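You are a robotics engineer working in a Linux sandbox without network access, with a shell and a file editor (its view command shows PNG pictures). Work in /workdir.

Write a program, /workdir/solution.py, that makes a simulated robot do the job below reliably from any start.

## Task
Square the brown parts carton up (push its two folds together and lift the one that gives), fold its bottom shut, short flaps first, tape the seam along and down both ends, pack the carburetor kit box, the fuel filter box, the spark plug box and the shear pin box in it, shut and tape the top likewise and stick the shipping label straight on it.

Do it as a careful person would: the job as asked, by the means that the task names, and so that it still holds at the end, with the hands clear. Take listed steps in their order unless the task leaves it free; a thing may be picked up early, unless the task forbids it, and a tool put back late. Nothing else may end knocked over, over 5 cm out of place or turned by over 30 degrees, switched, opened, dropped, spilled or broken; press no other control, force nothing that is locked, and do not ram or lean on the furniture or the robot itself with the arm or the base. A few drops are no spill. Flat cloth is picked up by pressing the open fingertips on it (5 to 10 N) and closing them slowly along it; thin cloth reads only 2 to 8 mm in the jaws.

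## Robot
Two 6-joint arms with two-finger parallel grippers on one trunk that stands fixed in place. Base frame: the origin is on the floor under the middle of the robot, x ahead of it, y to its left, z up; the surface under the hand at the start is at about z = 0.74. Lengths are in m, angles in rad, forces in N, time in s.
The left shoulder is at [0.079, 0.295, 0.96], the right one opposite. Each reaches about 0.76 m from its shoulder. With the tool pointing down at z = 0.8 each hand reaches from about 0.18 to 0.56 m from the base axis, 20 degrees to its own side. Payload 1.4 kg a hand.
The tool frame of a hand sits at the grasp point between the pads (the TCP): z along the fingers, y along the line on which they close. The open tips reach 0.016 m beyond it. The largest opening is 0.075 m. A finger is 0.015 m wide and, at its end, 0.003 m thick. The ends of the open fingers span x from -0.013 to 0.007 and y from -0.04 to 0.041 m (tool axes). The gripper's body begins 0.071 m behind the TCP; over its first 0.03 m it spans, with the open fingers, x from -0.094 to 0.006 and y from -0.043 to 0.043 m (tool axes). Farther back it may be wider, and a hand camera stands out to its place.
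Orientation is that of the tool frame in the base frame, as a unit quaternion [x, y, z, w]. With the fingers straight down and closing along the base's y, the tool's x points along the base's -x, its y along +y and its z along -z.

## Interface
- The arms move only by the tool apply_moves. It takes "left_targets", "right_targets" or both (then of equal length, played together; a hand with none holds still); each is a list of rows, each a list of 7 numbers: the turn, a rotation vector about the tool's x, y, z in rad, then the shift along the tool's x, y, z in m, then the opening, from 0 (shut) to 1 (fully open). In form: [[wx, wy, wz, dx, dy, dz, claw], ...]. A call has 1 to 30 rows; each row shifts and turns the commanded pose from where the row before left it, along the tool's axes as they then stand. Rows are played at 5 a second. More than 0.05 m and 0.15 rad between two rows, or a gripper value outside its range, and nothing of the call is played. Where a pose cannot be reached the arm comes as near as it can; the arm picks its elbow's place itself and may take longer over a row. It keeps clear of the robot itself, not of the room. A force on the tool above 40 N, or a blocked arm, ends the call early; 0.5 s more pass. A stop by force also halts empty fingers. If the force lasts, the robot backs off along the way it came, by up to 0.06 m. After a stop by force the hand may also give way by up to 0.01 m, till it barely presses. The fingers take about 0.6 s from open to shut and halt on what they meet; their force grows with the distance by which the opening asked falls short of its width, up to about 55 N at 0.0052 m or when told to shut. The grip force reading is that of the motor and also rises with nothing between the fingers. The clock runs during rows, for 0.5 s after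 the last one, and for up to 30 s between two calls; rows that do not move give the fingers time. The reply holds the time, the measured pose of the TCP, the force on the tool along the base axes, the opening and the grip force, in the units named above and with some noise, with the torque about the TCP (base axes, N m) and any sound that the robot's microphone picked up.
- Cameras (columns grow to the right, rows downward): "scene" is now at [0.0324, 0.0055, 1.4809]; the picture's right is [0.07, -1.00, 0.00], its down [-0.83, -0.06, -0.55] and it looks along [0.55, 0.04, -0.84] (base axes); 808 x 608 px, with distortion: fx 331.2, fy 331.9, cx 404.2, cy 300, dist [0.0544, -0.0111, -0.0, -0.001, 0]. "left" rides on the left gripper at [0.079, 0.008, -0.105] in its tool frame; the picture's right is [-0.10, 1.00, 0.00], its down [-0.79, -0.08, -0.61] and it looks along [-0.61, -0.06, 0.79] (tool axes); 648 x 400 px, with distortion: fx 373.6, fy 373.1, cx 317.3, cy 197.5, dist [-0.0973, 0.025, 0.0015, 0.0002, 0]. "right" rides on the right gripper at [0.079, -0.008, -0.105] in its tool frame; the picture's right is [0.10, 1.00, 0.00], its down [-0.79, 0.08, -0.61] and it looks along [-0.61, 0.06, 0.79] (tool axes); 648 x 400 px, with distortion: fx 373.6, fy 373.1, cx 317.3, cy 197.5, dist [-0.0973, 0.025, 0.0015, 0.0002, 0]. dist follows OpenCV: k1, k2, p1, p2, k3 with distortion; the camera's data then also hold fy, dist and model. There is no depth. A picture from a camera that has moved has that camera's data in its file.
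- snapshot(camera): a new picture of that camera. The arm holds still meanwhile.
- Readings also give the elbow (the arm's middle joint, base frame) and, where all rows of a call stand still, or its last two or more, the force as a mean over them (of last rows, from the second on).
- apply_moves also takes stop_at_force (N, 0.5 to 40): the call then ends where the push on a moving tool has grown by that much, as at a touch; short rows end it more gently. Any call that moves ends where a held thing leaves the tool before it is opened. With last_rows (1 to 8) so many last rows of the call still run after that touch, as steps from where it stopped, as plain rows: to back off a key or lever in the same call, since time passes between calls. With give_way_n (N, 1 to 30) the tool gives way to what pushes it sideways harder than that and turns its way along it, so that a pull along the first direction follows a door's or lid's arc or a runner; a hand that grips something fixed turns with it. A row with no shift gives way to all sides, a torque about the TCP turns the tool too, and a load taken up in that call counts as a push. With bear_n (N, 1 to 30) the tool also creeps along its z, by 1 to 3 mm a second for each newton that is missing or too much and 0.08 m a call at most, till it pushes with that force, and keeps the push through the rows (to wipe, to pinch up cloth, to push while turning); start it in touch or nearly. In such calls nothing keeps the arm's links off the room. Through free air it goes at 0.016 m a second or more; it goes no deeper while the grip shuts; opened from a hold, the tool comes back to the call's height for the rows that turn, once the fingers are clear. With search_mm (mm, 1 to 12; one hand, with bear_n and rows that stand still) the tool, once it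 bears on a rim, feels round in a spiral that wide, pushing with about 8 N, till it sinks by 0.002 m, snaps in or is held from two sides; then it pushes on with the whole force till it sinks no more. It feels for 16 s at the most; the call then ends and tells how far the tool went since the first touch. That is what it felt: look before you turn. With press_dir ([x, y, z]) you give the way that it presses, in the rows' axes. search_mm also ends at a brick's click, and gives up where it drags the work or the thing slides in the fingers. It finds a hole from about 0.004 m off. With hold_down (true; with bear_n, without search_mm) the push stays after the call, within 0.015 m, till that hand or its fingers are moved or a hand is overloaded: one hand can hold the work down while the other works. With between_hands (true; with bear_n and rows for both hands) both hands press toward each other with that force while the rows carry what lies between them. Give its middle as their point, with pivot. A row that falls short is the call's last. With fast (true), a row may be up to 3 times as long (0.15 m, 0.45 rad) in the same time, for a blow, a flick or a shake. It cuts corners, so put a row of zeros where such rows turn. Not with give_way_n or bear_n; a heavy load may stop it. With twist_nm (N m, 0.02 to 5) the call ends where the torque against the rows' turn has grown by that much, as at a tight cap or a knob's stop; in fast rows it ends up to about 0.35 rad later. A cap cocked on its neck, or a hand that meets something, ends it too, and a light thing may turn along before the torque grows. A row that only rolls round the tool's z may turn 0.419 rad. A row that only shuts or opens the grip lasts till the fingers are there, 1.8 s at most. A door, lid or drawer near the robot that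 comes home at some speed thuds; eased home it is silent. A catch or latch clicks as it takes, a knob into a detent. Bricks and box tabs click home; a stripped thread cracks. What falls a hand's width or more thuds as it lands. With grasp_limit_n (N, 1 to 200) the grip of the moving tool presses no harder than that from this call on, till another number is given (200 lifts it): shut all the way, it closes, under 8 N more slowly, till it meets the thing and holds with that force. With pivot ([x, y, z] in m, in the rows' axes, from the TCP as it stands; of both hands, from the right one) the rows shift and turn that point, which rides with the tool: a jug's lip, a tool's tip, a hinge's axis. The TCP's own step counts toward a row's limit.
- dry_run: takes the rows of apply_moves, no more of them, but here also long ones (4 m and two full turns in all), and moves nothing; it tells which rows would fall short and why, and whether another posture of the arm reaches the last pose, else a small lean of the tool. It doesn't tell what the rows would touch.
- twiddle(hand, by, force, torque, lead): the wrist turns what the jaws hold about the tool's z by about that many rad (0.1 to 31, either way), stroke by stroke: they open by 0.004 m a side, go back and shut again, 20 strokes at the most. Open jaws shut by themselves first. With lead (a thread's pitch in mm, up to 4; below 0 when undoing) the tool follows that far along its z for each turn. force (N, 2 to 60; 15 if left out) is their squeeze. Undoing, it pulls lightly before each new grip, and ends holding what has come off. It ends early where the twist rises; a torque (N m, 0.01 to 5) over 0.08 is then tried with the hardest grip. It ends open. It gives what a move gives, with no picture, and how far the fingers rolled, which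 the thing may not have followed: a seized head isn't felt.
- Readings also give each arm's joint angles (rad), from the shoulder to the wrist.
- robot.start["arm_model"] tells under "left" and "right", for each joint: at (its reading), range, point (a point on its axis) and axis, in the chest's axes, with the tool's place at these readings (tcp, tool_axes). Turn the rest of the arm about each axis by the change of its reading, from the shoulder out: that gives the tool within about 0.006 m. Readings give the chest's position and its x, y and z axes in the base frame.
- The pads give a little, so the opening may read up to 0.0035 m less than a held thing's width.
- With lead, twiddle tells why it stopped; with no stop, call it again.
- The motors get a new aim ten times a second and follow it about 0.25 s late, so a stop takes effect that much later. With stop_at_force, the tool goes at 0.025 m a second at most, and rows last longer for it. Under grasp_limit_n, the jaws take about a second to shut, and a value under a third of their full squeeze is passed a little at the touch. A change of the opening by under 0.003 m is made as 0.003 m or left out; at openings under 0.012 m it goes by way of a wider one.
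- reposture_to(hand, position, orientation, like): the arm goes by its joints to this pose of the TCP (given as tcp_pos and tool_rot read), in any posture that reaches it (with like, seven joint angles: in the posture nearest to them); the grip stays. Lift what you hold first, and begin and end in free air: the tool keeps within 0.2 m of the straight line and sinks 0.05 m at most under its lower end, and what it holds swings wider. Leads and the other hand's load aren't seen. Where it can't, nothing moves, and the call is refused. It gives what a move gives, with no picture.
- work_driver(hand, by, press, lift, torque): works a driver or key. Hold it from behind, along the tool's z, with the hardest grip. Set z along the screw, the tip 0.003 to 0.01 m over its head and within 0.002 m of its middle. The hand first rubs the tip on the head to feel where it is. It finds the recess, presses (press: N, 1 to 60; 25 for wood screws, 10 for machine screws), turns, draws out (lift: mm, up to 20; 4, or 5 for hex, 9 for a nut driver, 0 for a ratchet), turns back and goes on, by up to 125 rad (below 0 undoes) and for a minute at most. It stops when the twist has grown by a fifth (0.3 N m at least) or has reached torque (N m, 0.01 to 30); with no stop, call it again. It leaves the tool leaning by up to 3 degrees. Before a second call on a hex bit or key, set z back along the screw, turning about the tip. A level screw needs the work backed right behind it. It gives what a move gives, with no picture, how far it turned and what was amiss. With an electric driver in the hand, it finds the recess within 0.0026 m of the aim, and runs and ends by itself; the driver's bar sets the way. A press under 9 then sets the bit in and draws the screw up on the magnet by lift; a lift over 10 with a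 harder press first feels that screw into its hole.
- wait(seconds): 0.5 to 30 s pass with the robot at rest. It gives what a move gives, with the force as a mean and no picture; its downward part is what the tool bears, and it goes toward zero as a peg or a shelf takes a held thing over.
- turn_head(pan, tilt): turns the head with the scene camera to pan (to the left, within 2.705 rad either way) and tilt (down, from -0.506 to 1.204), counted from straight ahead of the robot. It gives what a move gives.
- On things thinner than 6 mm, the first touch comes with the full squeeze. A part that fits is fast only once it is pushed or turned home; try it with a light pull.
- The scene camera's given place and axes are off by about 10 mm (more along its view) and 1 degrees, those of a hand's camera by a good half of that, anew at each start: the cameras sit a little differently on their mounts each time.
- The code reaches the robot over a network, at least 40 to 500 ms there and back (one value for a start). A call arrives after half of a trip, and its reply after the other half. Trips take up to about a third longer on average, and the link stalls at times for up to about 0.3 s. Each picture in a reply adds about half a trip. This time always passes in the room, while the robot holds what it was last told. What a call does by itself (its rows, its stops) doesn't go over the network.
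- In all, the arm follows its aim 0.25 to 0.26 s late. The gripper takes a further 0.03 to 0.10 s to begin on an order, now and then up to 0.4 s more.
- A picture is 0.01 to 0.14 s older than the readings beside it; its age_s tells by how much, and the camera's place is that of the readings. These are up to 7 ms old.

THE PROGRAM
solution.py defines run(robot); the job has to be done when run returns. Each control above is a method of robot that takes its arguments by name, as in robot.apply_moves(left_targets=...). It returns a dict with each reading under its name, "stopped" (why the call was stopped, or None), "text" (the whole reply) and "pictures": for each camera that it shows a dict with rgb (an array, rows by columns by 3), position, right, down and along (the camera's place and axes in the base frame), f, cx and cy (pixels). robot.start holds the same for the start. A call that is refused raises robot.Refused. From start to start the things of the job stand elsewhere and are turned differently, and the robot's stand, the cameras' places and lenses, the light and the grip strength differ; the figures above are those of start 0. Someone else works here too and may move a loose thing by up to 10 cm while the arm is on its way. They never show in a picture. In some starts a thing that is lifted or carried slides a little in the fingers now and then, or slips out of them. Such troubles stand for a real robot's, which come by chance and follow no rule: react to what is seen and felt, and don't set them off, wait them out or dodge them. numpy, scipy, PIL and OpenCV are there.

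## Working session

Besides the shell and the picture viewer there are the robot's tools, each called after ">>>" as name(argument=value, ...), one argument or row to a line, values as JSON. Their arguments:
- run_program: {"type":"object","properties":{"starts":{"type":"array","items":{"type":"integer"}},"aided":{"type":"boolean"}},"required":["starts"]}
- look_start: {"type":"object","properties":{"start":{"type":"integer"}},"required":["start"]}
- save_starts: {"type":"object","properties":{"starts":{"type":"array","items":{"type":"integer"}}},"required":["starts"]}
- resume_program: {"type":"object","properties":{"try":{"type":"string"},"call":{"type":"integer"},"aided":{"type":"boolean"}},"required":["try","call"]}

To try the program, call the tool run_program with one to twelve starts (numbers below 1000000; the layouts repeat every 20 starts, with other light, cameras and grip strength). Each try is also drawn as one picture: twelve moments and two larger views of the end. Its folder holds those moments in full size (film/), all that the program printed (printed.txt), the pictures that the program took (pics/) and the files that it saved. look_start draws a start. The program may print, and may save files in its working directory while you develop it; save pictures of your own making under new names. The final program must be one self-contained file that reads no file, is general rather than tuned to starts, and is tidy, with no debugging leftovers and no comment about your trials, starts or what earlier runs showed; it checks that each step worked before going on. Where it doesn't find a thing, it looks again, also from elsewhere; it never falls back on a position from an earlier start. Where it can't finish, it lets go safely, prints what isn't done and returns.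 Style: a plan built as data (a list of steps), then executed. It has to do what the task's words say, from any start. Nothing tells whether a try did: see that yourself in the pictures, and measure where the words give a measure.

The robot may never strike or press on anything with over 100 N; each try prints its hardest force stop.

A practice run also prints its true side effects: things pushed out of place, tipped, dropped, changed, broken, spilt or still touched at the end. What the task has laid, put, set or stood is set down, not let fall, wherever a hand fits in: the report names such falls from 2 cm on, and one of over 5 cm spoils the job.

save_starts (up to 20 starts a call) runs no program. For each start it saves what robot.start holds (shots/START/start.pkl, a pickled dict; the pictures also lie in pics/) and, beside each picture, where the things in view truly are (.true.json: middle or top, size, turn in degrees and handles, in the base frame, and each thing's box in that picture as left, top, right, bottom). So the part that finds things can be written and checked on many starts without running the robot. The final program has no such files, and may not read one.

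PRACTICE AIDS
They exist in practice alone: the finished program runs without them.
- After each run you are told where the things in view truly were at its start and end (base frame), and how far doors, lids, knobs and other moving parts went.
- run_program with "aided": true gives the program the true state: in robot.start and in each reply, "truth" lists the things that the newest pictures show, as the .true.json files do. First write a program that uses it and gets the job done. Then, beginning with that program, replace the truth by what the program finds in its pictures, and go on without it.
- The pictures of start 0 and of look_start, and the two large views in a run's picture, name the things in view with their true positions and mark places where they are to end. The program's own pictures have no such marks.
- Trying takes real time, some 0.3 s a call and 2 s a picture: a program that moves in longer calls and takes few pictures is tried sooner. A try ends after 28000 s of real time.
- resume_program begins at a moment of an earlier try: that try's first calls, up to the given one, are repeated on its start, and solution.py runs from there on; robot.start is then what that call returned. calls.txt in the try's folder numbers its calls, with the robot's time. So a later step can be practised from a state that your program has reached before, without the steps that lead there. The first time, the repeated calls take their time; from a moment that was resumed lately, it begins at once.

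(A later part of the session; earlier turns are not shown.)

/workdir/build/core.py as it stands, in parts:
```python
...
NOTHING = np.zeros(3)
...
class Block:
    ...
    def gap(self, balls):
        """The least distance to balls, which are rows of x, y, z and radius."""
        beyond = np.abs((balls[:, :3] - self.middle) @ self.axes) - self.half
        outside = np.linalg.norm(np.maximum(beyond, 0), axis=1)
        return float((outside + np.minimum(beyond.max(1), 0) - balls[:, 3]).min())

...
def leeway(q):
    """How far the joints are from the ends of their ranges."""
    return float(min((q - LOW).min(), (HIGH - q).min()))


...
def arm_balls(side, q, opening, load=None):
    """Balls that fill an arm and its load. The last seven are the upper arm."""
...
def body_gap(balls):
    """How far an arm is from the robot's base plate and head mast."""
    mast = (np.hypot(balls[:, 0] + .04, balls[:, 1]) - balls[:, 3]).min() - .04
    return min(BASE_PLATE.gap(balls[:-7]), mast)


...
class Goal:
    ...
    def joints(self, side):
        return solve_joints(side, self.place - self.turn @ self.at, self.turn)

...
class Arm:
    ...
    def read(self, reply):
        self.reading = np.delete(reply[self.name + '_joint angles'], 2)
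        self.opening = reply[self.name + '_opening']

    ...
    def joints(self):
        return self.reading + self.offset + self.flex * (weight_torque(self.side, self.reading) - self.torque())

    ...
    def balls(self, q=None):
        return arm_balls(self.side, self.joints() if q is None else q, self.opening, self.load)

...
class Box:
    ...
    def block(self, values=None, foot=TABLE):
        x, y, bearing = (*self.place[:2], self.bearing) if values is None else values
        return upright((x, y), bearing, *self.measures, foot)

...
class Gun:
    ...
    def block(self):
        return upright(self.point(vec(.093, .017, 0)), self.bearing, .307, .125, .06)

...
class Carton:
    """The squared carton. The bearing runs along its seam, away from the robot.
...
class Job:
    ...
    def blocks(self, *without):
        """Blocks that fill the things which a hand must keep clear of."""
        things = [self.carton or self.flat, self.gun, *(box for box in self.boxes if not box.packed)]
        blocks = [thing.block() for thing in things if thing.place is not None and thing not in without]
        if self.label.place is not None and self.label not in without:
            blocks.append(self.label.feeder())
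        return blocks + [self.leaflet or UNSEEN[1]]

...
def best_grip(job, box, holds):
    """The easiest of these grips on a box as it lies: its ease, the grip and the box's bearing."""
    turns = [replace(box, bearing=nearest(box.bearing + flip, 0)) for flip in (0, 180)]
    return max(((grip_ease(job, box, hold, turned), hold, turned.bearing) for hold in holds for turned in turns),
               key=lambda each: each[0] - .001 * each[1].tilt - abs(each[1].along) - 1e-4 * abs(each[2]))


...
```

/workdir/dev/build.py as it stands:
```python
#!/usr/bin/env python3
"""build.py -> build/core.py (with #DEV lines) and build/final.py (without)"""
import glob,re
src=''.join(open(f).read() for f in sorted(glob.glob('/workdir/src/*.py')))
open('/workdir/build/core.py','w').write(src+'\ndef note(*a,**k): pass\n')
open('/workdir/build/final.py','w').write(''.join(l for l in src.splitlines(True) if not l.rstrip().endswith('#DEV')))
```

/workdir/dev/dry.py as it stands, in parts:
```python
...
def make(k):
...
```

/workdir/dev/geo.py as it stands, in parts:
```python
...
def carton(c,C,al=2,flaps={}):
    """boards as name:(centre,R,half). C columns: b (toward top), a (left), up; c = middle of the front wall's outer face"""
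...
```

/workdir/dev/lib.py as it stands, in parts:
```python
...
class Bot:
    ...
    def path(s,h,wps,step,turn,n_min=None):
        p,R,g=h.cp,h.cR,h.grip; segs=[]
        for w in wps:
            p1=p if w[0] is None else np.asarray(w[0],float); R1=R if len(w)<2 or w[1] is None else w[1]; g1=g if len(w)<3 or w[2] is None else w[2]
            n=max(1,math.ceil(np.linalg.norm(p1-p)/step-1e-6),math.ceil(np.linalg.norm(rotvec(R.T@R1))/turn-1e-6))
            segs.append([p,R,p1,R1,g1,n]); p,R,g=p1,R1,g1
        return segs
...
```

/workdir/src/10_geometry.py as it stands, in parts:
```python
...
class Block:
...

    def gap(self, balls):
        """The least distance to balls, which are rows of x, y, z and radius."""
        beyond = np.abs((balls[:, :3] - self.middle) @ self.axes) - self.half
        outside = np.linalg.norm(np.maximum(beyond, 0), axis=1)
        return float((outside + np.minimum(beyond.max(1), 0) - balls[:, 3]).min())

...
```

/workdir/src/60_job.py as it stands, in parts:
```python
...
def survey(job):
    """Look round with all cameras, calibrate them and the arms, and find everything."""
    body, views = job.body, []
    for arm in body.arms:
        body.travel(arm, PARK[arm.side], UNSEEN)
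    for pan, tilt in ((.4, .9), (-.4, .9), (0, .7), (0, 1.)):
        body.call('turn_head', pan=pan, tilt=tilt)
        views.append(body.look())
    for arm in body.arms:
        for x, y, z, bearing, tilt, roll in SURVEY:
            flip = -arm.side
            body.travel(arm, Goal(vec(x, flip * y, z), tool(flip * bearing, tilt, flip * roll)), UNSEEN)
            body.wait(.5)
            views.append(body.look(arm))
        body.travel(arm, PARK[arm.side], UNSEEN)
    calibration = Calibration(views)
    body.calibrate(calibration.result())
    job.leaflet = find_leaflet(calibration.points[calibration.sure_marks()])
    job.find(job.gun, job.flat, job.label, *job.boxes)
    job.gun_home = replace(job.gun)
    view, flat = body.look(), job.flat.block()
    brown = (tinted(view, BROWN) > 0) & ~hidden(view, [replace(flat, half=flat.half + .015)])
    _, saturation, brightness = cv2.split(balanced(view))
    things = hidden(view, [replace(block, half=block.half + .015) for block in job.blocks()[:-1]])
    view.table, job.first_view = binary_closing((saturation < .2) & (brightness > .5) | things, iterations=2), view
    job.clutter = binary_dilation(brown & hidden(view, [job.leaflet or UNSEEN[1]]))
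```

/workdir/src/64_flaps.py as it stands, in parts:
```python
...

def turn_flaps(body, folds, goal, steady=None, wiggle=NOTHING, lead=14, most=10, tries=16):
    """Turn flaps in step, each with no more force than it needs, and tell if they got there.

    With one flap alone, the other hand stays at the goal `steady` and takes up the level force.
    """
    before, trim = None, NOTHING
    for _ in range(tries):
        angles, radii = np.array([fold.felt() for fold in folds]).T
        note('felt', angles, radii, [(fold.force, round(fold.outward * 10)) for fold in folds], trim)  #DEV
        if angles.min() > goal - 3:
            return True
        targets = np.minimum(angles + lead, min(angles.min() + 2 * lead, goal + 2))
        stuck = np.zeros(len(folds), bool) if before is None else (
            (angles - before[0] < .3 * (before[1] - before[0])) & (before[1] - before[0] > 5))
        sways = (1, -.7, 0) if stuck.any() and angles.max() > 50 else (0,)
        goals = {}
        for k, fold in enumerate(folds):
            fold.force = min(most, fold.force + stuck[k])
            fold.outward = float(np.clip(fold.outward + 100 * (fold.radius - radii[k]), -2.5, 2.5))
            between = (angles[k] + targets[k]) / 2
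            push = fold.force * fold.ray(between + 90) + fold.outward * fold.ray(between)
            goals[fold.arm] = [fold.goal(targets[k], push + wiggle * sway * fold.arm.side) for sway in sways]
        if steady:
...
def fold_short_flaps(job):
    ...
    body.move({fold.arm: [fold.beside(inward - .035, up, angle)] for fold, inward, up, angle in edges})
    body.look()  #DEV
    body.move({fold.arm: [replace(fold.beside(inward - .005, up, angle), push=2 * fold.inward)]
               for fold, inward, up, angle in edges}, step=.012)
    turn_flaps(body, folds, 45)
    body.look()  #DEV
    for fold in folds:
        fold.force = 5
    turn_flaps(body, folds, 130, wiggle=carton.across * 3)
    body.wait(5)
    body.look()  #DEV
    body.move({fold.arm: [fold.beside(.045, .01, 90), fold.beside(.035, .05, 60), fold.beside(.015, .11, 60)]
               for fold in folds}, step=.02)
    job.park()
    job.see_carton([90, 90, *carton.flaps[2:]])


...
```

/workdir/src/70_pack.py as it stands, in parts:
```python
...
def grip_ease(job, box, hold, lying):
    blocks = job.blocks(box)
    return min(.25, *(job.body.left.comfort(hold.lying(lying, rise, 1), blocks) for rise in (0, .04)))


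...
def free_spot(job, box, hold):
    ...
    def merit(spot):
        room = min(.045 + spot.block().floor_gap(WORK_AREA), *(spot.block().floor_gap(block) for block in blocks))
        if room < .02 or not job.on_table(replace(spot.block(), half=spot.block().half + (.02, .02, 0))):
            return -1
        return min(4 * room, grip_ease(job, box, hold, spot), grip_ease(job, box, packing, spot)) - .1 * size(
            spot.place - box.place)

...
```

```bash
cd /workdir; python3 dev/build.py; cat solution.py; cat dev/fake.py; cat > /tmp/a.py <<'E'
import dry, core as C, numpy as np
for k in (8,0,1,4,5,12):
    job=dry.make(k); job.carton=C.Carton(C.WORK_PLACE,C.WORK_BEARING,np.array([-40.,-35,0,0]),2)
    out=[]
    for b,s in zip(job.boxes,C.SLOTS):
        e,h,br=C.best_grip(job,b,[s.hold]); e2,h2,br2=C.best_grip(job,b,C.ANY_GRIPS)
        lying=C.replace(b,bearing=br); g=s.hold.lying(lying,0,1); q=g.joints(1); balls=C.arm_balls(1,q,.075)
        above=(balls[14:,2]-balls[14:,3]).min()-.74
        out.append(f"{b.name[:4]} {b.place[0]:.2f},{b.place[1]:.2f},{br:.0f} e{e:.2f} (lee{C.leeway(q):.2f} ab{above*10:.2f} bd{10*C.body_gap(balls)+.1:.2f} bl{10*min(x.gap(balls) for x in job.blocks(b)):.2f}) any{e2:.2f}")
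    print(k,*out,sep='\n   ')
E
dev/py /tmp/a.py
```

```text
import sys; sys.path.insert(0,'/workdir/dev')
import harness
def run(robot): harness.run(robot)
"""kinematic stand-in for the robot: checks row limits, no physics"""
import sys,pickle; sys.path[:0]=['/workdir/build','/workdir/dev']
from core import *
class Fake:
    class Refused(Exception): pass
    def __init__(s,k=8):
        s.start=pickle.load(open(f'/workdir/shots/{k}/start.pkl','rb')); s.r=dict(s.start); s.t=0; s.held=0
        s.aim={n:(np.array(s.r[n+'_tcp_pos']),Rotation.from_quat(s.r[n+'_tool_rot']).as_matrix()) for n in('left','right')}
    def reply(s): s.r.update(text='',t=s.t); return dict(s.r)
    def apply_moves(s,**k):
        for n,side in (('left',1),('right',-1)):
            for r in k.get(n+'_targets',[]):
                r=np.array(r); assert size(r[:3])<=.15 and size(r[3:6])<=.05,r
                p,R=s.aim[n]; s.aim[n]=p,R=p+R@r[3:6],R@from_rotvec(r[:3]); q=solve_joints(side,p,R); assert leeway(q)>-.002,(n,q)
                s.r[n+'_joint angles']=np.insert(q,2,0); s.r[n+'_tcp_pos']=p; s.r[n+'_opening']=max(r[6]*.075,s.held)
        s.t+=.5+.2*max(len(k.get(n+'_targets',[])) for n in('left','right')); return s.reply()
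    def wait(s,seconds): s.t+=seconds; return s.reply()
    def turn_head(s,**k): return s.reply()
    def snapshot(s,camera): return s.reply()
8
   carb 0.52,0.38,-5 e-0.08 (lee0.18 ab1.00 bd2.54 bl0.22) any0.17
   fuel 0.53,0.28,-42 e0.05 (lee0.35 ab1.08 bd2.49 bl0.05) any0.25
   spar 0.31,0.29,-8 e0.10 (lee0.45 ab0.92 bd0.10 bl0.46) any0.25
   shea 0.33,0.40,-26 e0.25 (lee0.64 ab0.95 bd0.38 bl0.51) any0.25
0
   carb 0.30,0.26,61 e0.25 (lee0.74 ab1.00 bd1.12 bl0.40) any0.25
   fuel 0.41,0.21,-9 e0.25 (lee0.76 ab1.08 bd1.86 bl0.71) any0.25
   spar 0.57,0.14,-93 e-0.15 (lee0.26 ab0.92 bd2.46 bl-0.15) any-0.16
   shea 0.35,0.40,-35 e0.25 (lee0.77 ab0.95 bd0.79 bl0.46) any0.25
1
   carb 0.60,0.36,18 e-0.71 (lee-0.67 ab1.78 bd2.04 bl0.96) any0.25
   fuel 0.44,0.41,-26 e0.25 (lee0.71 ab1.08 bd2.16 bl0.43) any0.25
   spar 0.59,0.21,43 e-0.21 (lee0.52 ab0.92 bd2.47 bl-0.21) any-0.11
   shea 0.37,0.30,2 e0.25 (lee0.67 ab0.95 bd0.59 bl0.56) any0.25
4
   carb 0.49,0.30,-63 e0.25 (lee0.65 ab1.00 bd2.49 bl0.33) any0.25
   fuel 0.50,0.44,-79 e0.25 (lee0.51 ab1.08 bd2.54 bl0.33) any0.25
   spar 0.37,0.31,21 e0.25 (lee0.70 ab0.92 bd0.65 bl0.66) any0.25
   shea 0.42,0.46,71 e0.21 (lee1.09 ab0.95 bd1.94 bl0.21) any0.24
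5
   carb 0.53,0.32,51 e0.24 (lee0.37 ab1.00 bd2.54 bl0.86) any0.25
   fuel 0.48,0.20,-67 e0.25 (lee0.60 ab1.08 bd2.45 bl0.45) any0.25
   spar 0.34,0.18,-32 e-0.04 (lee0.67 ab0.92 bd0.48 bl-0.04) any0.18
   shea 0.32,0.38,5 e0.11 (lee0.50 ab0.95 bd0.11 bl0.98) any0.25
12
   carb 0.42,0.25,-101 e0.24 (lee0.64 ab1.00 bd1.85 bl0.24) any0.25
   fuel 0.40,0.35,0 e0.12 (lee0.81 ab1.08 bd1.77 bl0.12) any0.25
   spar 0.22,0.35,18 e0.03 (lee0.12 ab0.92 bd0.03 bl0.91) any0.25
   shea 0.28,0.18,44 e0.04 (lee0.56 ab0.95 bd0.09 bl0.04) any0.25
```

```bash
cd /workdir; python3 - <<'E'
import re
p='src/70_pack.py'; s=open(p).read()
s=s.replace("""    blocks = job.blocks(box)
    return min(.25, *(job""","""    blocks = [block.grown(-.009) if block.half.min() > .01 else block for block in job.blocks(box)]
    return min(.25, *(job""")
open(p,'w').write(s)
p='src/10_geometry.py'; s=open(p).read()
s=s.replace("""    def gap(self, balls):""","""    def grown(self, margin):
        return replace(self, half=self.half + margin)

    def gap(self, balls):""")
open(p,'w').write(s)
p='src/60_job.py'; s=open(p).read()
s=s.replace("replace(flat, half=flat.half + .015)","flat.grown(.015)").replace("replace(block, half=block.half + .015)","block.grown(.015)")
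open(p,'w').write(s)
E
sed -i 's/replace(spot.block(), half=spot.block().half + (.02, .02, 0))/spot.block().grown(vec(.02, .02, 0))/' src/70_pack.py
python3 dev/build.py; cat runs/068_start8/marks.txt | cut -c1-40; cat > solution.py <<'E'
import sys; sys.path.insert(0,'/workdir/dev')
import harness
def run(robot): harness.run(robot,stop=22)
E
```

```text
ck16_341.pkl 562.0 0.2728 0.5036 1.0503 
ck17_369.pkl 600.9 0.2718 0.4992 1.0515 
ck18_395.pkl 639.2 0.2708 0.497 1.0492 0
```

>>> resume_program(
  try="068_start8",
  call=341,
  aided=true,
)

```text
start 8: the program ran to its end; ended at 786 s after 167 calls; force stops 0; side effects: parcel left top is still touched; parcel right top is still touched; picture: runs/069_start8/film.png
truly, at the start (base frame, m): brown parts carton middle [0.43, 0.015, 0.742], turned -90.0 degrees; carburetor kit box middle [0.516, 0.378, 0.757], turned -5.0 degrees; brown parts carton inside top [0.383, 0.015, 0.818], turned -90.0 degrees; fuel filter box middle [0.53, 0.284, 0.761], turned -42.0 degrees; spark plug box middle [0.313, 0.286, 0.753], turned 172.0 degrees; shear pin box middle [0.327, 0.404, 0.755], turned -26.0 degrees; shipping label middle [0.6, -0.305, 0.815], turned -90.0 degrees; brown parts carton back bottom flap middle [0.339, -0.135, 0.751], turned to 0.0 degrees (shut 90.0, open 0.0); brown parts carton front bottom flap middle [0.339, 0.015, 0.742], turned to 0.0 degrees (shut 90.0, open 0.0); brown parts carton left bottom flap middle [0.343, 0.045, 0.748], turned to 0.0 degrees (shut 90.0, open 0.0); brown parts carton back wall middle [0.43, -0.135, 0.751], turned to 178.0 degrees (shut 90.0, open 0.0); brown parts carton left wall middle [0.43, 0.045, 0.748], turned to 2.0 degrees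 (shut 90.0, open 0.0); brown parts carton left top flap middle [0.517, 0.045, 0.748], turned to 0.0 degrees (shut 90.0, open 0.0); brown parts carton back top flap middle [0.521, -0.135, 0.751], turned to 0.0 degrees (shut 90.0, open 0.0); brown parts carton front top flap middle [0.521, 0.015, 0.742], turned to 0.0 degrees (shut 90.0, open 0.0)
truly, at the end (base frame, m): brown parts carton middle [0.454, 0.028, 0.795], turned -32.0 degrees; carburetor kit box middle [0.404, 0.014, 0.764], turned -30.0 degrees; fuel filter box middle [0.357, -0.042, 0.768], turned -33.0 degrees; spark plug box middle [0.443, -0.092, 0.76], turned 148.0 degrees; shear pin box middle [0.478, -0.035, 0.762], turned -30.0 degrees; brown parts carton left top flap middle [0.351, 0.003, 0.822], turned to 124.6 degrees (shut 90.0, open 0.0); brown parts carton right top flap middle [0.484, -0.083, 0.815], turned to 140.4 degrees (shut 90.0, open 0.0); brown parts carton right wall middle [0.505, -0.095, 0.795], turned to 88.2 degrees (shut 90.0, open 0.0); brown parts carton left wall middle [0.324, 0.019, 0.795], turned to 88.2 degrees (shut 90.0, open 0.0); brown parts carton right bottom flap middle [0.472, -0.075, 0.745], turned to 89.8 degrees (shut 90.0, open 0.0); brown parts carton back wall middle [0.376, -0.104, 0.795], turned to 91.8 degrees (shut 90.0, open 0.0); brown parts carton back bottom flap middle [0.396, -0.072, 0.742], turned to 90.1 degrees (shut 90.0, open 0.0); brown parts carton front top flap middle [0.454, 0.029, 0.886], turned to -1.5 degrees (shut 90.0, open 0.0); brown parts carton front bottom flap middle [0.433, -0.004, 0.742], turned to 90.1 degrees (shut 90.0, open 0.0); brown parts carton back top flap middle [0.376, -0.103, 0.886], turned to 1.4 degrees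 (shut 90.0, open 0.0); carton leaflet middle [0.779, 0.03, 0.873], turned -90.0 degrees
truly, parts that move: brown parts carton back bottom flap turns from 90 (shut) to 0 (open) degrees: 0 at the start, 0 to 90.2 on the way, 90.1 at the end; brown parts carton front bottom flap turns from 90 (shut) to 0 (open) degrees: 0 at the start, 0 to 90.2 on the way, 90.1 at the end; brown parts carton left bottom flap turns from 90 (shut) to 0 (open) degrees: 0 at the start, 0 to 89.9 on the way, 89.8 at the end; brown parts carton back wall turns from 90 (shut) to 0 (open) degrees: 178 at the start, 91.8 to 178 on the way, 91.8 at the end; brown parts carton left wall turns from 90 (shut) to 0 (open) degrees: 2 at the start, 2 to 88.2 on the way, 88.2 at the end; brown parts carton left top flap turns from 90 (shut) to 0 (open) degrees: 0 at the start, -76.7 to 135.6 on the way, 124.6 at the end; brown parts carton back top flap turns from 90 (shut) to 0 (open) degrees: 0 at the start, 0 to 1.4 on the way, 1.4 at the end; brown parts carton front top flap turns from 90 (shut) to 0 (open) degrees: 0 at the start, -1.5 to 1.3 on the way, -1.5 at the end
FAIL 20 short: Trouble('a move ended early (stopped in row 8 (left hand): the arm was blocked (hand on something outside); the commanded pose is now the measured one)')
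```

```bash
cd /workdir; dev/lg 069 16 20 200 | grep -E "==|packed|held|move|down|felt|FAIL|box|@" | cut -c1-260 | head -70
```

```text
== 16 pack (call 341, t 562)
#343 look scene >find carburetor kit box ([501,384,740] -2.9 90 100)
#346 look left >box [-7,5,0] -1.2 ([-22,11] 1)
#356 look left >held [25,3,-2] 3.2 38m 3 99 ([17,-4,8] tilt 19 z 989m )
#364 look left >down [1,-2,2] ([18,1,6] tilt 14 z 770m )
#370 look scene >carton [406,-29] -31.6 1.6 [-43.0,-26.2,4.7,0.7] 91 (err [-10,10] 1 true -44,-35,1,1) >packed ca -37,37,0 y2 t0
== 17 pack (call 371, t 603)
#373 look scene >find fuel filter box ([515,290,740] 137.8 92 100)
#376 look left >box [1,4,0] 987m ([-14,10] 1)
#386 look left >held [26,4,-1] 3.1 30m 3 99 ([2,-7,-2] tilt 22 z 1.0 )
#394 look left >down [0,-1,4] ([16,0,7] tilt 10 z 776m )
#400 look scene >carton [406,-29] -31.6 1.1 [-43.3,-26.5,4.2,0.5] 91 (err [-9,9] 1 true -44,-35,1,1) >packed ca -37,37,0 y2 t0; fu -46,-34,0 y-1 t0
== 18 pack (call 401, t 644)
#403 look scene >find spark plug box ([301,291,740] -6.0 90 100)
#404 look scene >find spark plug box ([301,291,740] -6.0 91 100) >move spark plug box 250m 0 0 [390,300,740] 30
#407 look left >box [-3,2,0] -1.6 ([-15,7] 0)
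#416 look left >held [-1,15,-1] 872m 0 0 90 ([-16,-7,-5] tilt 1 z 799m )
#425 look scene >find spark plug box ([394,297,740] 29.8 98 100)
#428 look left >box [-5,1,0] 47m ([-18,8] 1)
#438 look left >held [-29,18,-1] 26.1 -34m 12 68 ([-42,-3,15] tilt 3 z 1.0 )
#446 look left >down [4,-3,9] ([-46,-1,14] tilt 16 z 772m )
#452 look scene >carton [406,-29] -31.7 1.4 [-43.5,-25.6,4.0,0.2] 91 (err [-10,9] 1 true -44,-35,1,1) >packed ca -37,37,0 y2 t0; fu -46,-34,0 y-1 t0; sp 54,-30,0 y0 t0
== 19 pack (call 453, t 709)
#455 look scene >find shear pin box ([314,409,740] 154.5 96 100)
#458 look left >box [-3,4,0] -514m ([-17,8] 0)
#468 look left | bbf90 rbf0 >held [-25,15,-1] 20.7 -25m 16 62 ([-32,-3,9] tilt 7 z 1.0 )
#476 look left >down [0,-2,-1] ([-39,1,7] tilt 11 z 771m )
#482 look scene >carton [406,-29] -31.4 2.1 [-43.4,-24.1,4.1,0.8] 91 (err [-10,9] 2 true -44,-35,1,1) >packed ca -37,37,0 y2 t0; fu -46,-34,0 y-1 t0; sp 54,-30,0 y0 t0; sh 52,37,0 y2 t0
== 20 short (call 483, t 750)
#489 L 270,55,887 e-3,5,-2 o75 R 523,-107,889 e5,-8,-3 o0 | C[416,-38,795]y-33t90 ltf-40 rtf-28 >felt [-50.4,-35.6] [66,54] ((4 0) (4 0)) [0,0,0]
#490 L 300,33,907 e-8,9,-10 o75 R 507,-95,897 e10,-13,-10 o0 | C[415,-39,795]y-33t90 ltf-8 rtf-13 >felt [-12.5,-13.2] [63,53] ((4 -11) (4 1)) [0,0,0]
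#491 L 328,16,908 e-9,6,-2 o75 R 488,-83,903 e12,-10,-3 o0 | ltf19 rtf12 >felt [16.3,11.1] [65,58] ((4 -19) (4 3)) [0,0,0]
#492 L 336,14,893 e-7,3,4 o75 R 472,-72,894 e17,-7,3 o0 | ltf32 rtf33 >felt [29.3,32.0] [55,57] ((4 -25) (4 0)) [0,0,0]
#493 L 344,9,886 e0,-3,12 o75 R 461,-66,883 e17,-3,11 o0 | ltf42 rtf49 >felt [41.4,48.6] [54,57] ((4 -25) (4 -2)) [0,0,0]
#494 L 346,8,884 e4,-6,15 o75 R 461,-66,883 e14,0,13 o0 | ltf46 rtf50 >felt [45.0,49.4] [54,57] ((4 -24) (4 -4)) [0,0,0]
#495 look scene | bbf90 fbf90 lbf0 >felt [45.0,49.4] [54,57] ((5 -24) (5 -4)) [0,0,0]
#496 L 352,4,874 e8,-10,20 o75 R 452,-61,871 e13,2,18 o0 | ltf58 rtf64 >felt [57.9,63.7] [54,59] ((5 -23) (5 -6)) [0,0,0]
#497 L 355,0,866 e15,-16,28 o75 R 447,-59,857 e2,6,18 o0 | ltf70 rtf80 >felt [67.2,78.4] [54,59] ((5 -22) (5 -10)) [0,0,0]
#498 L 357,-1,857 e20,-20,32 o75 R 453,-63,841 e-2,7,17 o0 | ltf82 rtf99 >felt [77.1,95.1] [54,51] ((5 -21) (5 -14)) [0,0,0]
#499 L 355,3,844 e21,-20,32 o75 R 462,-65,824 e0,8,10 o0 | ltf99 rtf124 >felt [91.6,116.9] [48,48] ((5 -20) (5 -10)) [0,0,0]
#500 L 352,6,828 e23,-19,28 o75 R 464,-69,813 e-5,8,8 o0 | ltf123 rtf139 >felt [111.7,130.6] [48,51] ((5 -14) (5 -3)) [0,0,0]
#501 L 350,6,817 e29,-25,31 o75 R 467,-71,806 e-12,10,8 o0 | ltf135 rtf148 >felt [123.7,138.7] [51,53] ((5 -7) (5 1)) [0,0,0]
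#502 L 350,5,815 e33,-28,33 o75 R 467,-71,805 e-13,10,7 o0 >felt [125.3,138.9] [53,54] ((5 -3) (5 4)) [0,0,0]
#503 L 350,5,814 e40,-34,37 o75 R 463,-74,804 e-15,8,6 o0 >felt [125.7,138.6] [54,56] ((6 -1) (5 5)) [0,0,0]
#504 L 350,3,814 e45,-41,41 o75 R 463,-75,803 e-16,7,6 o0 | C[415,-38,795]y-33t90 ltf136 >felt [125.1,139.0] [55,56] ((7 0) (5 4)) [0,0,0]
#505 L 351,3,813 e52,-47,44 o75 R 462,-75,802 e-17,8,5 o0 | C[415,-38,795]y-32t90 >felt [125.7,139.1] [55,57] ((8 0) (5 3)) [0,0,0]
FAIL 20 short: Trouble('a move ended early (stopped in row 8 (left hand): the arm was blocked (hand on something outside); the commanded pose is now the measured one)')
@ play:584 < move:601 < turn_flaps:1346 < fold_short_flaps:1373 < carry_out:1894
END FAIL 20 short: Trouble('a move ended early (stopped in row 8 (left hand): the arm was blocked (hand on something outside); the commanded pose is now the measured one)') t 786 real 259
```

```bash
cd /workdir; ls runs/069_start8/v*.pkl | tail -22 | xargs -n1 basename | tr '\n' ' '; dev/views.py 4 1.2 280,140,600,400 $(ls runs/069_start8/v*.pkl | tail -16)
```

```text
v402_scene.pkl v403_scene.pkl v404_scene.pkl v407_left.pkl v416_left.pkl v425_scene.pkl v428_left.pkl v438_left.pkl v446_left.pkl v449_left.pkl v452_scene.pkl v454_scene.pkl v455_scene.pkl v458_left.pkl v468_left.pkl v476_left.pkl v479_left.pkl v482_scene.pkl v484_scene.pkl v488_scene.pkl v495_scene.pkl v507_scene.pkl 
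```

View /workdir/pics/a.png

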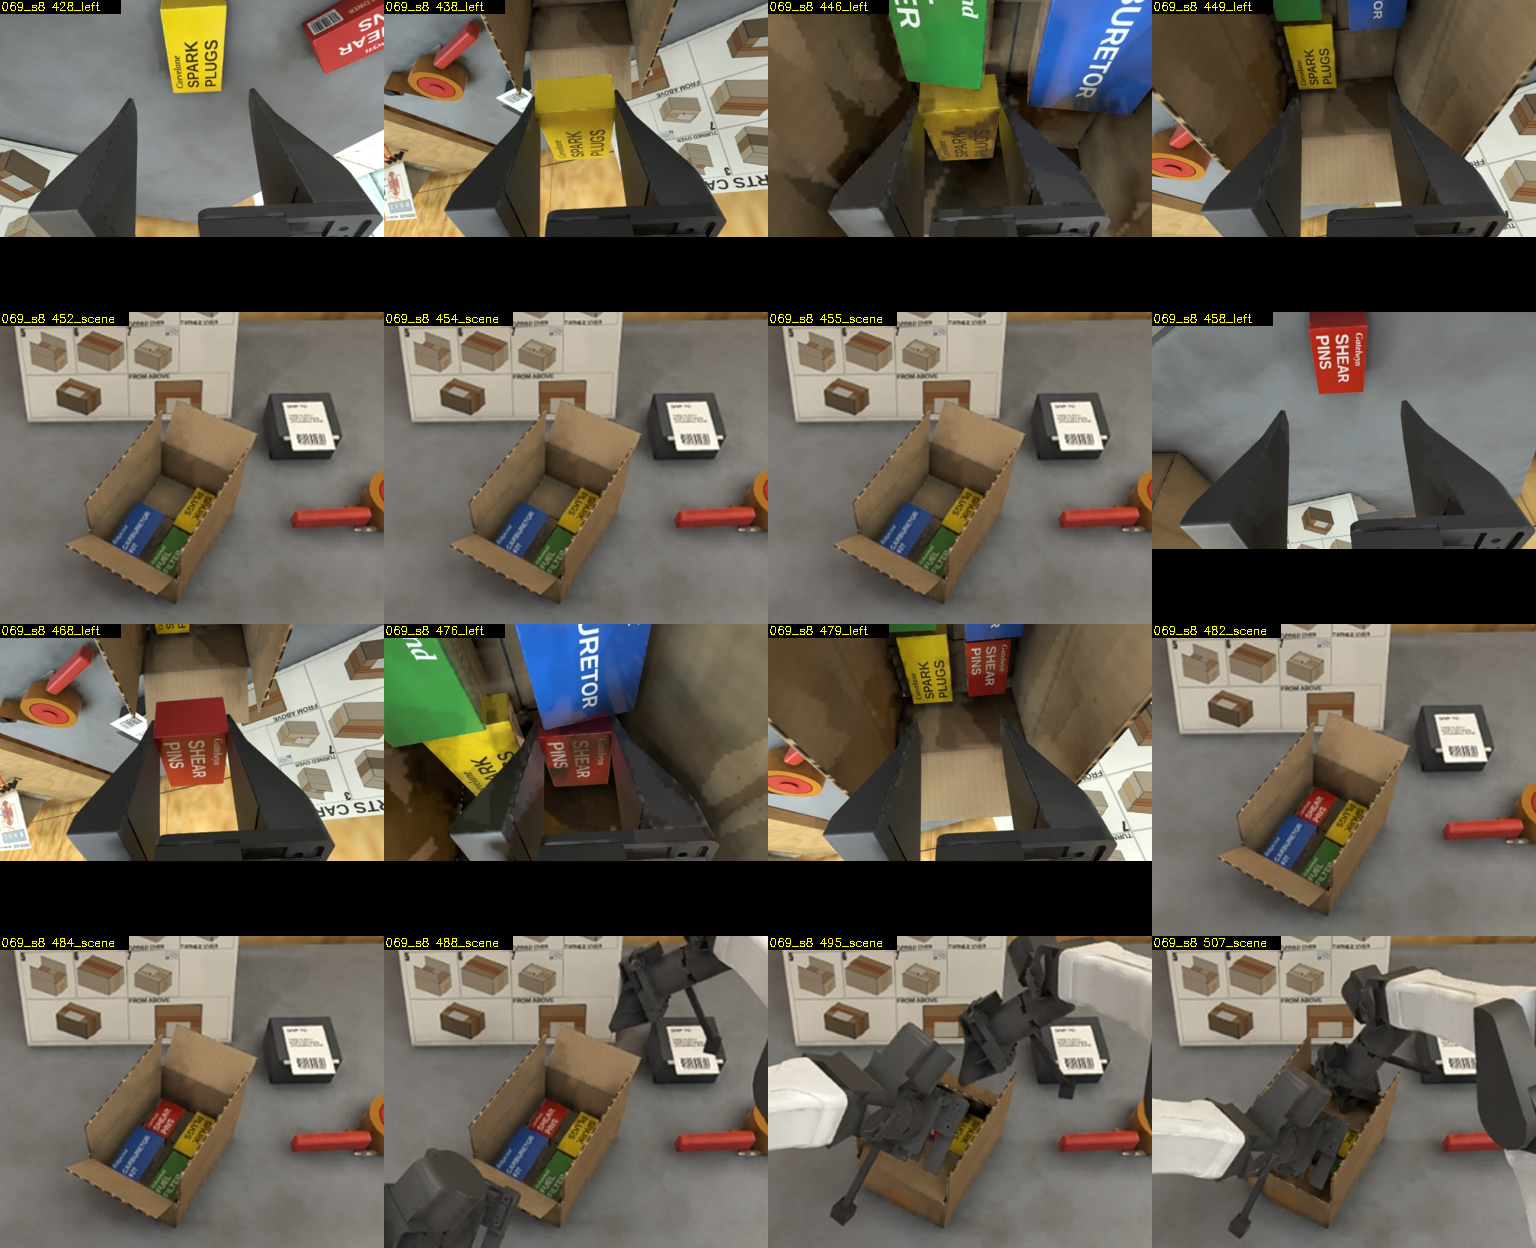

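```bash
cd /workdir; python3 - <<'E'
p='src/64_flaps.py'; s=open(p).read()
s=s.replace("""        sways = (1, -.7, 0) if""","""        if stuck.any() and angles.min() > enough:
            return True
        sways = (1, -.7, 0) if""")
s=s.replace("wiggle=NOTHING, lead=14, most=10, tries=16):","wiggle=NOTHING, enough=180, lead=14, most=10, tries=16):")
s=s.replace("turn_flaps(body, folds, 130, wiggle=carton.across * 3)","turn_flaps(body, folds, 130, wiggle=carton.across * 3, enough=118)")
s=s.replace("""    With one flap alone, the other hand stays at the goal `steady` and takes up the level force.
""","""    With one flap alone, the other hand stays at the goal `steady` and takes up the level force.
    Beyond the angle `enough`, a flap that meets something counts as there.
""")
open(p,'w').write(s)
E
python3 dev/build.py; cat runs/069_start8/marks.txt | cut -c1-30; cat > solution.py <<'E'
import sys; sys.path.insert(0,'/workdir/dev')
import harness
def run(robot): harness.run(robot)
E
```

```text
ck17_371.pkl 602.6 0.2718 0.49
ck18_401.pkl 643.6 0.2706 0.49
ck19_453.pkl 709.2 0.2708 0.49
ck20_483.pkl 750.0 0.27 0.4994
```

>>> resume_program(
  try="069_start8",
  call=483,
  aided=true,
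)

```text
start 8: the program ran to its end; ended at 986 s after 147 calls; force stops 0; side effects: none; picture: runs/070_start8/film.png
truly, at the start (base frame, m): brown parts carton middle [0.43, 0.015, 0.742], turned -90.0 degrees; carburetor kit box middle [0.516, 0.378, 0.757], turned -5.0 degrees; brown parts carton inside top [0.383, 0.015, 0.818], turned -90.0 degrees; fuel filter box middle [0.53, 0.284, 0.761], turned -42.0 degrees; spark plug box middle [0.313, 0.286, 0.753], turned 172.0 degrees; shear pin box middle [0.327, 0.404, 0.755], turned -26.0 degrees; shipping label middle [0.6, -0.305, 0.815], turned -90.0 degrees; brown parts carton back bottom flap middle [0.339, -0.135, 0.751], turned to 0.0 degrees (shut 90.0, open 0.0); brown parts carton front bottom flap middle [0.339, 0.015, 0.742], turned to 0.0 degrees (shut 90.0, open 0.0); brown parts carton left bottom flap middle [0.343, 0.045, 0.748], turned to 0.0 degrees (shut 90.0, open 0.0); brown parts carton back wall middle [0.43, -0.135, 0.751], turned to 178.0 degrees (shut 90.0, open 0.0); brown parts carton left wall middle [0.43, 0.045, 0.748], turned to 2.0 degrees (shut 90.0, open 0.0); brown parts carton left top flap middle [0.517, 0.045, 0.748], turned to 0.0 degrees (shut 90.0, open 0.0); brown parts carton back top flap middle [0.521, -0.135, 0.751], turned to 0.0 degrees (shut 90.0, open 0.0); brown parts carton front top flap middle [0.521, 0.015, 0.742], turned to 0.0 degrees (shut 90.0, open 0.0)
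truly, at the end (base frame, m): carburetor kit box middle [0.406, 0.008, 0.764], turned -26.0 degrees; fuel filter box middle [0.366, -0.051, 0.768], turned -28.0 degrees; shipping label middle [0.6, -0.305, 0.815], turned -90.0 degrees; red tape gun middle [0.437, -0.427, 0.769], turned 5.0 degrees
truly, parts that move: brown parts carton back bottom flap turns from 90 (shut) to 0 (open) degrees: 0 at the start, 0 to 90.2 on the way, 90.2 at the end; brown parts carton front bottom flap turns from 90 (shut) to 0 (open) degrees: 0 at the start, 0 to 90.2 on the way, 90 at the end; brown parts carton left bottom flap turns from 90 (shut) to 0 (open) degrees: 0 at the start, 0 to 89.9 on the way, 89.8 at the end; brown parts carton back wall turns from 90 (shut) to 0 (open) degrees: 178 at the start, 91.8 to 178 on the way, 92.1 at the end; brown parts carton left wall turns from 90 (shut) to 0 (open) degrees: 2 at the start, 2 to 88.2 on the way, 87.9 at the end; brown parts carton left top flap turns from 90 (shut) to 0 (open) degrees: 0 at the start, -43.5 to 135.3 on the way, 90 at the end; brown parts carton back top flap turns from 90 (shut) to 0 (open) degrees: 0 at the start, 0 to 90.3 on the way, 90.3 at the end; brown parts carton front top flap turns from 90 (shut) to 0 (open) degrees: 0 at the start, 0 to 90.3 on the way, 90.3 at the end
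done
```

```bash
cd /workdir; dev/lg 070 20 21 150 | tail -42 | cut -c1-170; dev/lg 070 23 23 140 | cut -c1-150
```

```text
#502 L 351,7,815 e33,-27,33 o75 R 466,-71,805 e-14,10,7 o0 >felt [125.5,138.1] [52,55] ((5 -3) (5 3)) [0,0,0]
#504 look scene | fbf90 ltf135 rtf148 lbf0
#505 L 325,25,949 e-1,5,-6 o75 R 486,-80,957 e-1,-1,1 o0 | ltf81 rtf88
#506 L 260,504,1027 e0,4,-3 o75
#507 R 259,-498,1031 e-1,2,0 o75
#508 look scene >carton [405,-30] -31.6 465m [88.5,90.7,3.1,1.7] 95 (err [-10,8] 0 true 81,88,1,1)
== 21 long (call 509, t 792)
#510 look scene >carton [404,-30] -31.7 141m [86.9,90.4,2.6,2.4] 95 (err [-11,8] 0 true 81,88,1,1)
#511 L 446,80,973 e0,3,3 o18
#512 R 314,-142,941 e1,-3,-1 o75
#513 L 443,72,887 e1,3,5 o0 R 318,-137,872 e2,-2,3 o75
#514 L 429,51,877 e1,3,-4 o0 R 328,-111,874 e-3,-2,-2 o75 >felt [-3.7] [51] ((5 -10)) [0,0,0]
#515 L 427,48,876 e19,17,-10 o0 R 334,-103,874 e-11,-7,-9 o75 | btf9 ftf5 >felt [8.0] [52] ((5 -8)) [-46,-438,0]
#516 L 427,48,877 e16,17,-10 o0 R 338,-97,870 e-10,-8,-6 o75 | btf17 ftf6 >felt [17.2] [49] ((5 -6)) [170,-466,0]
#517 L 427,48,877 e15,16,-11 o0 R 341,-91,866 e-9,-7,-4 o75 | btf25 >felt [25.9] [48] ((5 -2)) [299,-541,0]
#518 L 430,52,877 e16,19,-11 o0 R 345,-85,865 e-8,-6,0 o75 | C[418,-35,795]y-33t90 btf28 >felt [33.6] [51] ((5 3)) [421,-600,0]
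#519 L 434,55,877 e20,24,-11 o0 R 349,-79,864 e-6,-4,7 o75 | C[421,-30,795]y-33t90 btf29 >felt [39.7] [54] ((5 5)) [236,-1092,0]
#520 L 434,55,878 e24,26,-12 o0 R 350,-77,863 e-4,-3,13 o75 | btf32 ltf82 >felt [42.1] [54] ((5 4)) [-0.4,-2.0,0.0]
#521 L 434,55,878 e30,30,-13 o0 R 350,-75,861 e-2,0,18 o75 | btf34 >felt [44.6] [55] ((6 3)) [-1.1,-2.9,0.0]
#522 L 434,54,878 e36,33,-14 o0 R 352,-73,860 e1,3,23 o75 | btf37 ltf83 >felt [46.7] [56] ((7 2)) [-1.7,-3.7,0.0]
#523 L 434,54,877 e41,34,-15 o0 R 354,-71,859 e6,7,28 o75 | btf41 ftf7 ltf84 >felt [49.8] [57] ((8 -1)) [-2.4,-4.0,0.0]
#524 L 433,53,877 e43,32,-14 o0 R 357,-67,855 e13,14,33 o75 | btf49 ftf10 ltf85 >felt [55.9] [58] ((9 -5)) [-3.0,-4.0,0.0]
#525 L 409,45,879 e21,21,-11 o0 R 349,-72,831 e12,13,23 o75 | C[406,-40,795]y-27t90 btf84 ltf89 rtf90 >felt [80.3] [43] ((9 -11)) [-3.6,-4.0,0.0]
#526 L 419,43,881 e5,12,-8 o0 R 350,-70,825 e21,20,41 o75 | btf90 ftf6 ltf90 >felt [88.4] [44] ((9 0)) [-1.2,-3.6,0.0]
#527 look scene
#528 L 428,50,905 e0,2,-2 o0 R 351,-68,825 e21,20,39 o75 | C[408,-39,795]y-27t90 ftf0 >felt [-1.9] [56] ((6 10)) [0,0,0]
#529 L 414,35,907 e16,18,-10 o0 R 352,-66,823 e-4,7,19 o75 | C[408,-38,795]y-27t90 ftf14 >felt [18.1] [61] ((6 12)) [933,470,0]
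#530 L 406,22,903 e18,16,4 o0 R 353,-65,824 e-8,8,17 o75 | ftf26 >felt [31.7] [63] ((6 10)) [1.7,0.7,0.0]
#531 L 402,15,898 e18,11,16 o0 R 352,-66,823 e-10,10,17 o75 | ftf35 >felt [40.1] [64] ((6 5)) [2.4,0.8,0.0]
#532 L 398,8,892 e15,4,22 o0 R 353,-66,823 e-11,11,18 o75 | ftf45 >felt [49.7] [65] ((6 -2)) [3.2,1.0,0.0]
#533 L 396,4,883 e11,-4,29 o0 R 352,-66,823 e-12,15,20 o75 | ftf55 >felt [58.1] [64] ((6 -9)) [3.9,1.2,0.0]
#534 L 394,0,876 e7,-10,33 o0 R 354,-65,824 e-7,18,24 o75 | ftf63 >felt [65.3] [65] ((6 -15)) [4.0,1.4,0.0]
#535 L 395,0,868 e4,-14,34 o0 R 353,-65,824 e-2,21,28 o75 | ftf73 >felt [72.6] [61] ((6 -22)) [4.0,1.6,0.0]
#536 L 395,-2,860 e0,-18,35 o0 R 354,-66,824 e2,23,31 o75 | ftf81 >felt [80.5] [61] ((6 -25)) [4.0,1.6,0.0]
#537 L 395,-2,855 e-2,-20,34 o0 R 355,-66,824 e4,23,32 o75 | ftf86 >felt [84.2] [60] ((6 -25)) [4.0,1.8,0.0]
#538 L 395,-3,852 e7,-18,35 o0 R 354,-64,825 e24,24,39 o75 | ftf90
#540 look scene | fbf0 rbf0
#541 L 422,41,954 e0,2,-5 o0 R 335,-101,926 e-2,0,-7 o75 | btf53 ftf53 ltf89 rtf89
#542 L 264,504,1033 e4,4,3 o75
#543 R 259,-500,1028 e-1,0,-2 o75
#544 look scene >carton [398,-31] -26.4 802m [95.5,93.0,53.3,50.3] 96 (err [-10,8] 1 true 89,89,53,53)
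END done t 986 real 378
### 070_start8
== 23 tape (call 553, t 858)
#554 L 337,1,951 e0,1,7 o75
#555 L 330,8,861 e29,-29,44 o75 | btf83 ftf79 rtf90
#556 L 332,6,854 e35,-35,49 o29 | btf90 ftf90 ltf90 >straddle [-7,3,1]
#557 look scene
#558 R 567,-92,1070 e2,-6,-45 o22
#559 L 332,6,854 e35,-35,49 o29 R 567,-90,988 e-6,-3,-29 o22 >roller [152,0,-47] [165,5,-41] -0m
#560 L 332,5,855 e35,-35,49 o29 R 547,-81,973 e-4,-4,-42 o22 >roller [126,-3,-62] [143,1,-55] 2m
#561 R 536,-73,973 e-5,-4,-43 o22 >roller [113,-2,-62] [130,4,-56] 3m
#562 R 528,-69,975 e-4,-5,-42 o22 >roller [107,-1,-60] [122,6,-54] 4m
#563 R 524,-67,980 e1,-9,-36 o22 >roller [106,2,-56] [120,8,-50] 2m
#564 R 519,-66,985 e7,-12,-32 o22 >roller [107,3,-52] [121,7,-47] 0m
#565 L 332,8,854 e13,-16,35 o29 R 528,-70,991 e33,-23,7 o22 heard: rip >roller [129,4,-46] [122,7,-42] -2m
#566 R 531,-73,993 e32,-22,0 o22 heard: rip >roller [121,0,-43] [121,2,-39] -2m
#567 R 532,-74,994 e34,-23,-9 o22 >roller [120,-3,-42] [120,1,-38] -0m
#568 R 528,-73,1003 e34,-25,-11 o22 >roller [120,-3,-33] [122,0,-29] 2m
#569 R 526,-69,1013 e34,-26,-13 o22 heard: rip >roller [121,-1,-23] [120,4,-20] 2m
#570 R 524,-67,1017 e34,-25,-14 o22 >roller [120,0,-19] [122,4,-16] 2m
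#571 R 522,-65,1025 e34,-24,-12 o22 >roller [120,2,-11] [121,6,-9] 1m
#572 L 332,7,854 e14,-18,37 o29 R 517,-62,1037 e28,-20,-9 o22 heard: rip >roller [115,4,-1] [116,6,3] -2m
#573 L 333,7,854 e16,-19,38 o29 R 499,-52,1046 e13,-8,-8 o22 >roller [80,4,10] [84,9,13] -5m
#574 L 332,5,854 e31,-33,47 o29 R 457,-40,1046 e2,3,21 o22 heard: rip >roller [57,-5,9] [63,-2,12] -2m >bias [-7,0,-4]
#575 look scene
#576 R 459,-40,1046 e-2,3,24 o22 heard: rip >roller [61,-5,12] [66,-1,12] 2m
#577 R 455,-32,1045 e9,-1,25 o22 >roller [61,1,12] [66,3,12] 1m
#578 R 436,-21,1045 e12,1,25 o22 heard: rip >roller [43,3,12] [48,5,12] -1m
#579 R 413,-13,1046 e12,0,26 o22 heard: rip >roller [21,0,13] [26,3,12] -2m
#580 L 383,183,915 e-3,2,0 o29
#581 R 382,2,1045 e11,1,27 o22 heard: rip >roller [-11,0,12] [-4,3,12] -2m
#582 R 344,22,1046 e11,3,28 o22 heard: rip >roller [-44,2,13] [-36,6,12] -3m
#583 R 292,45,1037 e9,3,26 o22 heard: rip, rip >roller [-70,-1,11] [-64,2,11] -3m
#584 R 241,72,1020 e7,2,18 o22 heard: rip >roller [-93,0,8] [-87,3,12] -3m
#585 look scene
#586 L 452,-56,882 e-1,1,3 o75
#587 L 454,-54,853 e20,-21,52 o75
#588 L 454,-53,853 e21,-20,52 o75 R 216,83,1003 e3,2,5 o22 heard: rip >roller [-98,-4,6] [-95,0,11] -0m
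#589 R 214,85,1001 e6,-2,8 o22 >roller [-98,-3,7] [-95,0,11] 2m
#590 R 211,88,999 e7,-4,2 o22 >roller [-100,-2,6] [-97,3,11] 3m
#591 L 454,-54,853 e21,-20,52 o75 R 205,92,998 e4,-5,-5 o22 >roller [-106,-1,6] [-104,3,10] 4m
#592 R 201,96,999 e4,-5,-12 o22 >roller [-112,0,6] [-109,6,11] 4m
#593 R 192,99,986 e0,-3,-21 o22 >roller [-128,-3,-12] [-125,5,-5] 6m
#594 R 192,107,984 e-1,-1,-26 o22 >roller [-128,11,-13] [-125,15,-5] -1m
#595 L 451,-54,854 e30,-24,56 o75 R 191,101,981 e-15,13,-22 o22 heard: rip >roller [-127,6,-16] [-124,13,-9] -6m
#596 L 437,-57,855 e34,-30,62 o75 R 193,92,975 e-24,23,-19 o22 >roller [-116,-8,-17] [-118,-3,-8] -0m
#597 L 437,-58,856 e34,-30,62 o75 R 195,93,965 e-25,20,-15 o22 >roller [-115,-6,-27] [-117,0,-18] 4m
#598 R 196,97,953 e-26,20,-15 o22 heard: rip >roller [-116,-2,-39] [-118,2,-30] 5m
#599 R 197,98,943 e-25,20,-14 o22 >roller [-115,0,-49] [-118,4,-39] 5m
#600 L 437,-57,855 e27,-29,60 o75 R 217,91,957 e-21,15,-26 o22 heard: rip >roller [-115,5,-49] [-117,9,-42] 2m
#601 L 437,-56,855 e28,-28,60 o75 R 234,82,971 e-25,18,-31 o22 heard: snap >roller [-115,7,-46] [-118,12,-41] -3m
#602 R 253,69,985 e-27,18,-35 o22 >roller [-118,8,-42] [-120,12,-38] -9m
#603 L 454,-55,853 e20,-23,52 o75 R 215,78,982 e0,-4,-34 o22 >roller [-151,-4,-43] [-154,0,-39] -6m
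#604 R 226,74,1086 e-3,0,-46 o22 >roller [-156,-4,57] [-161,-1,59] -3m
#605 L 478,1,902 e-2,3,-10 o75
#606 look scene
END done t 986 real 378
```

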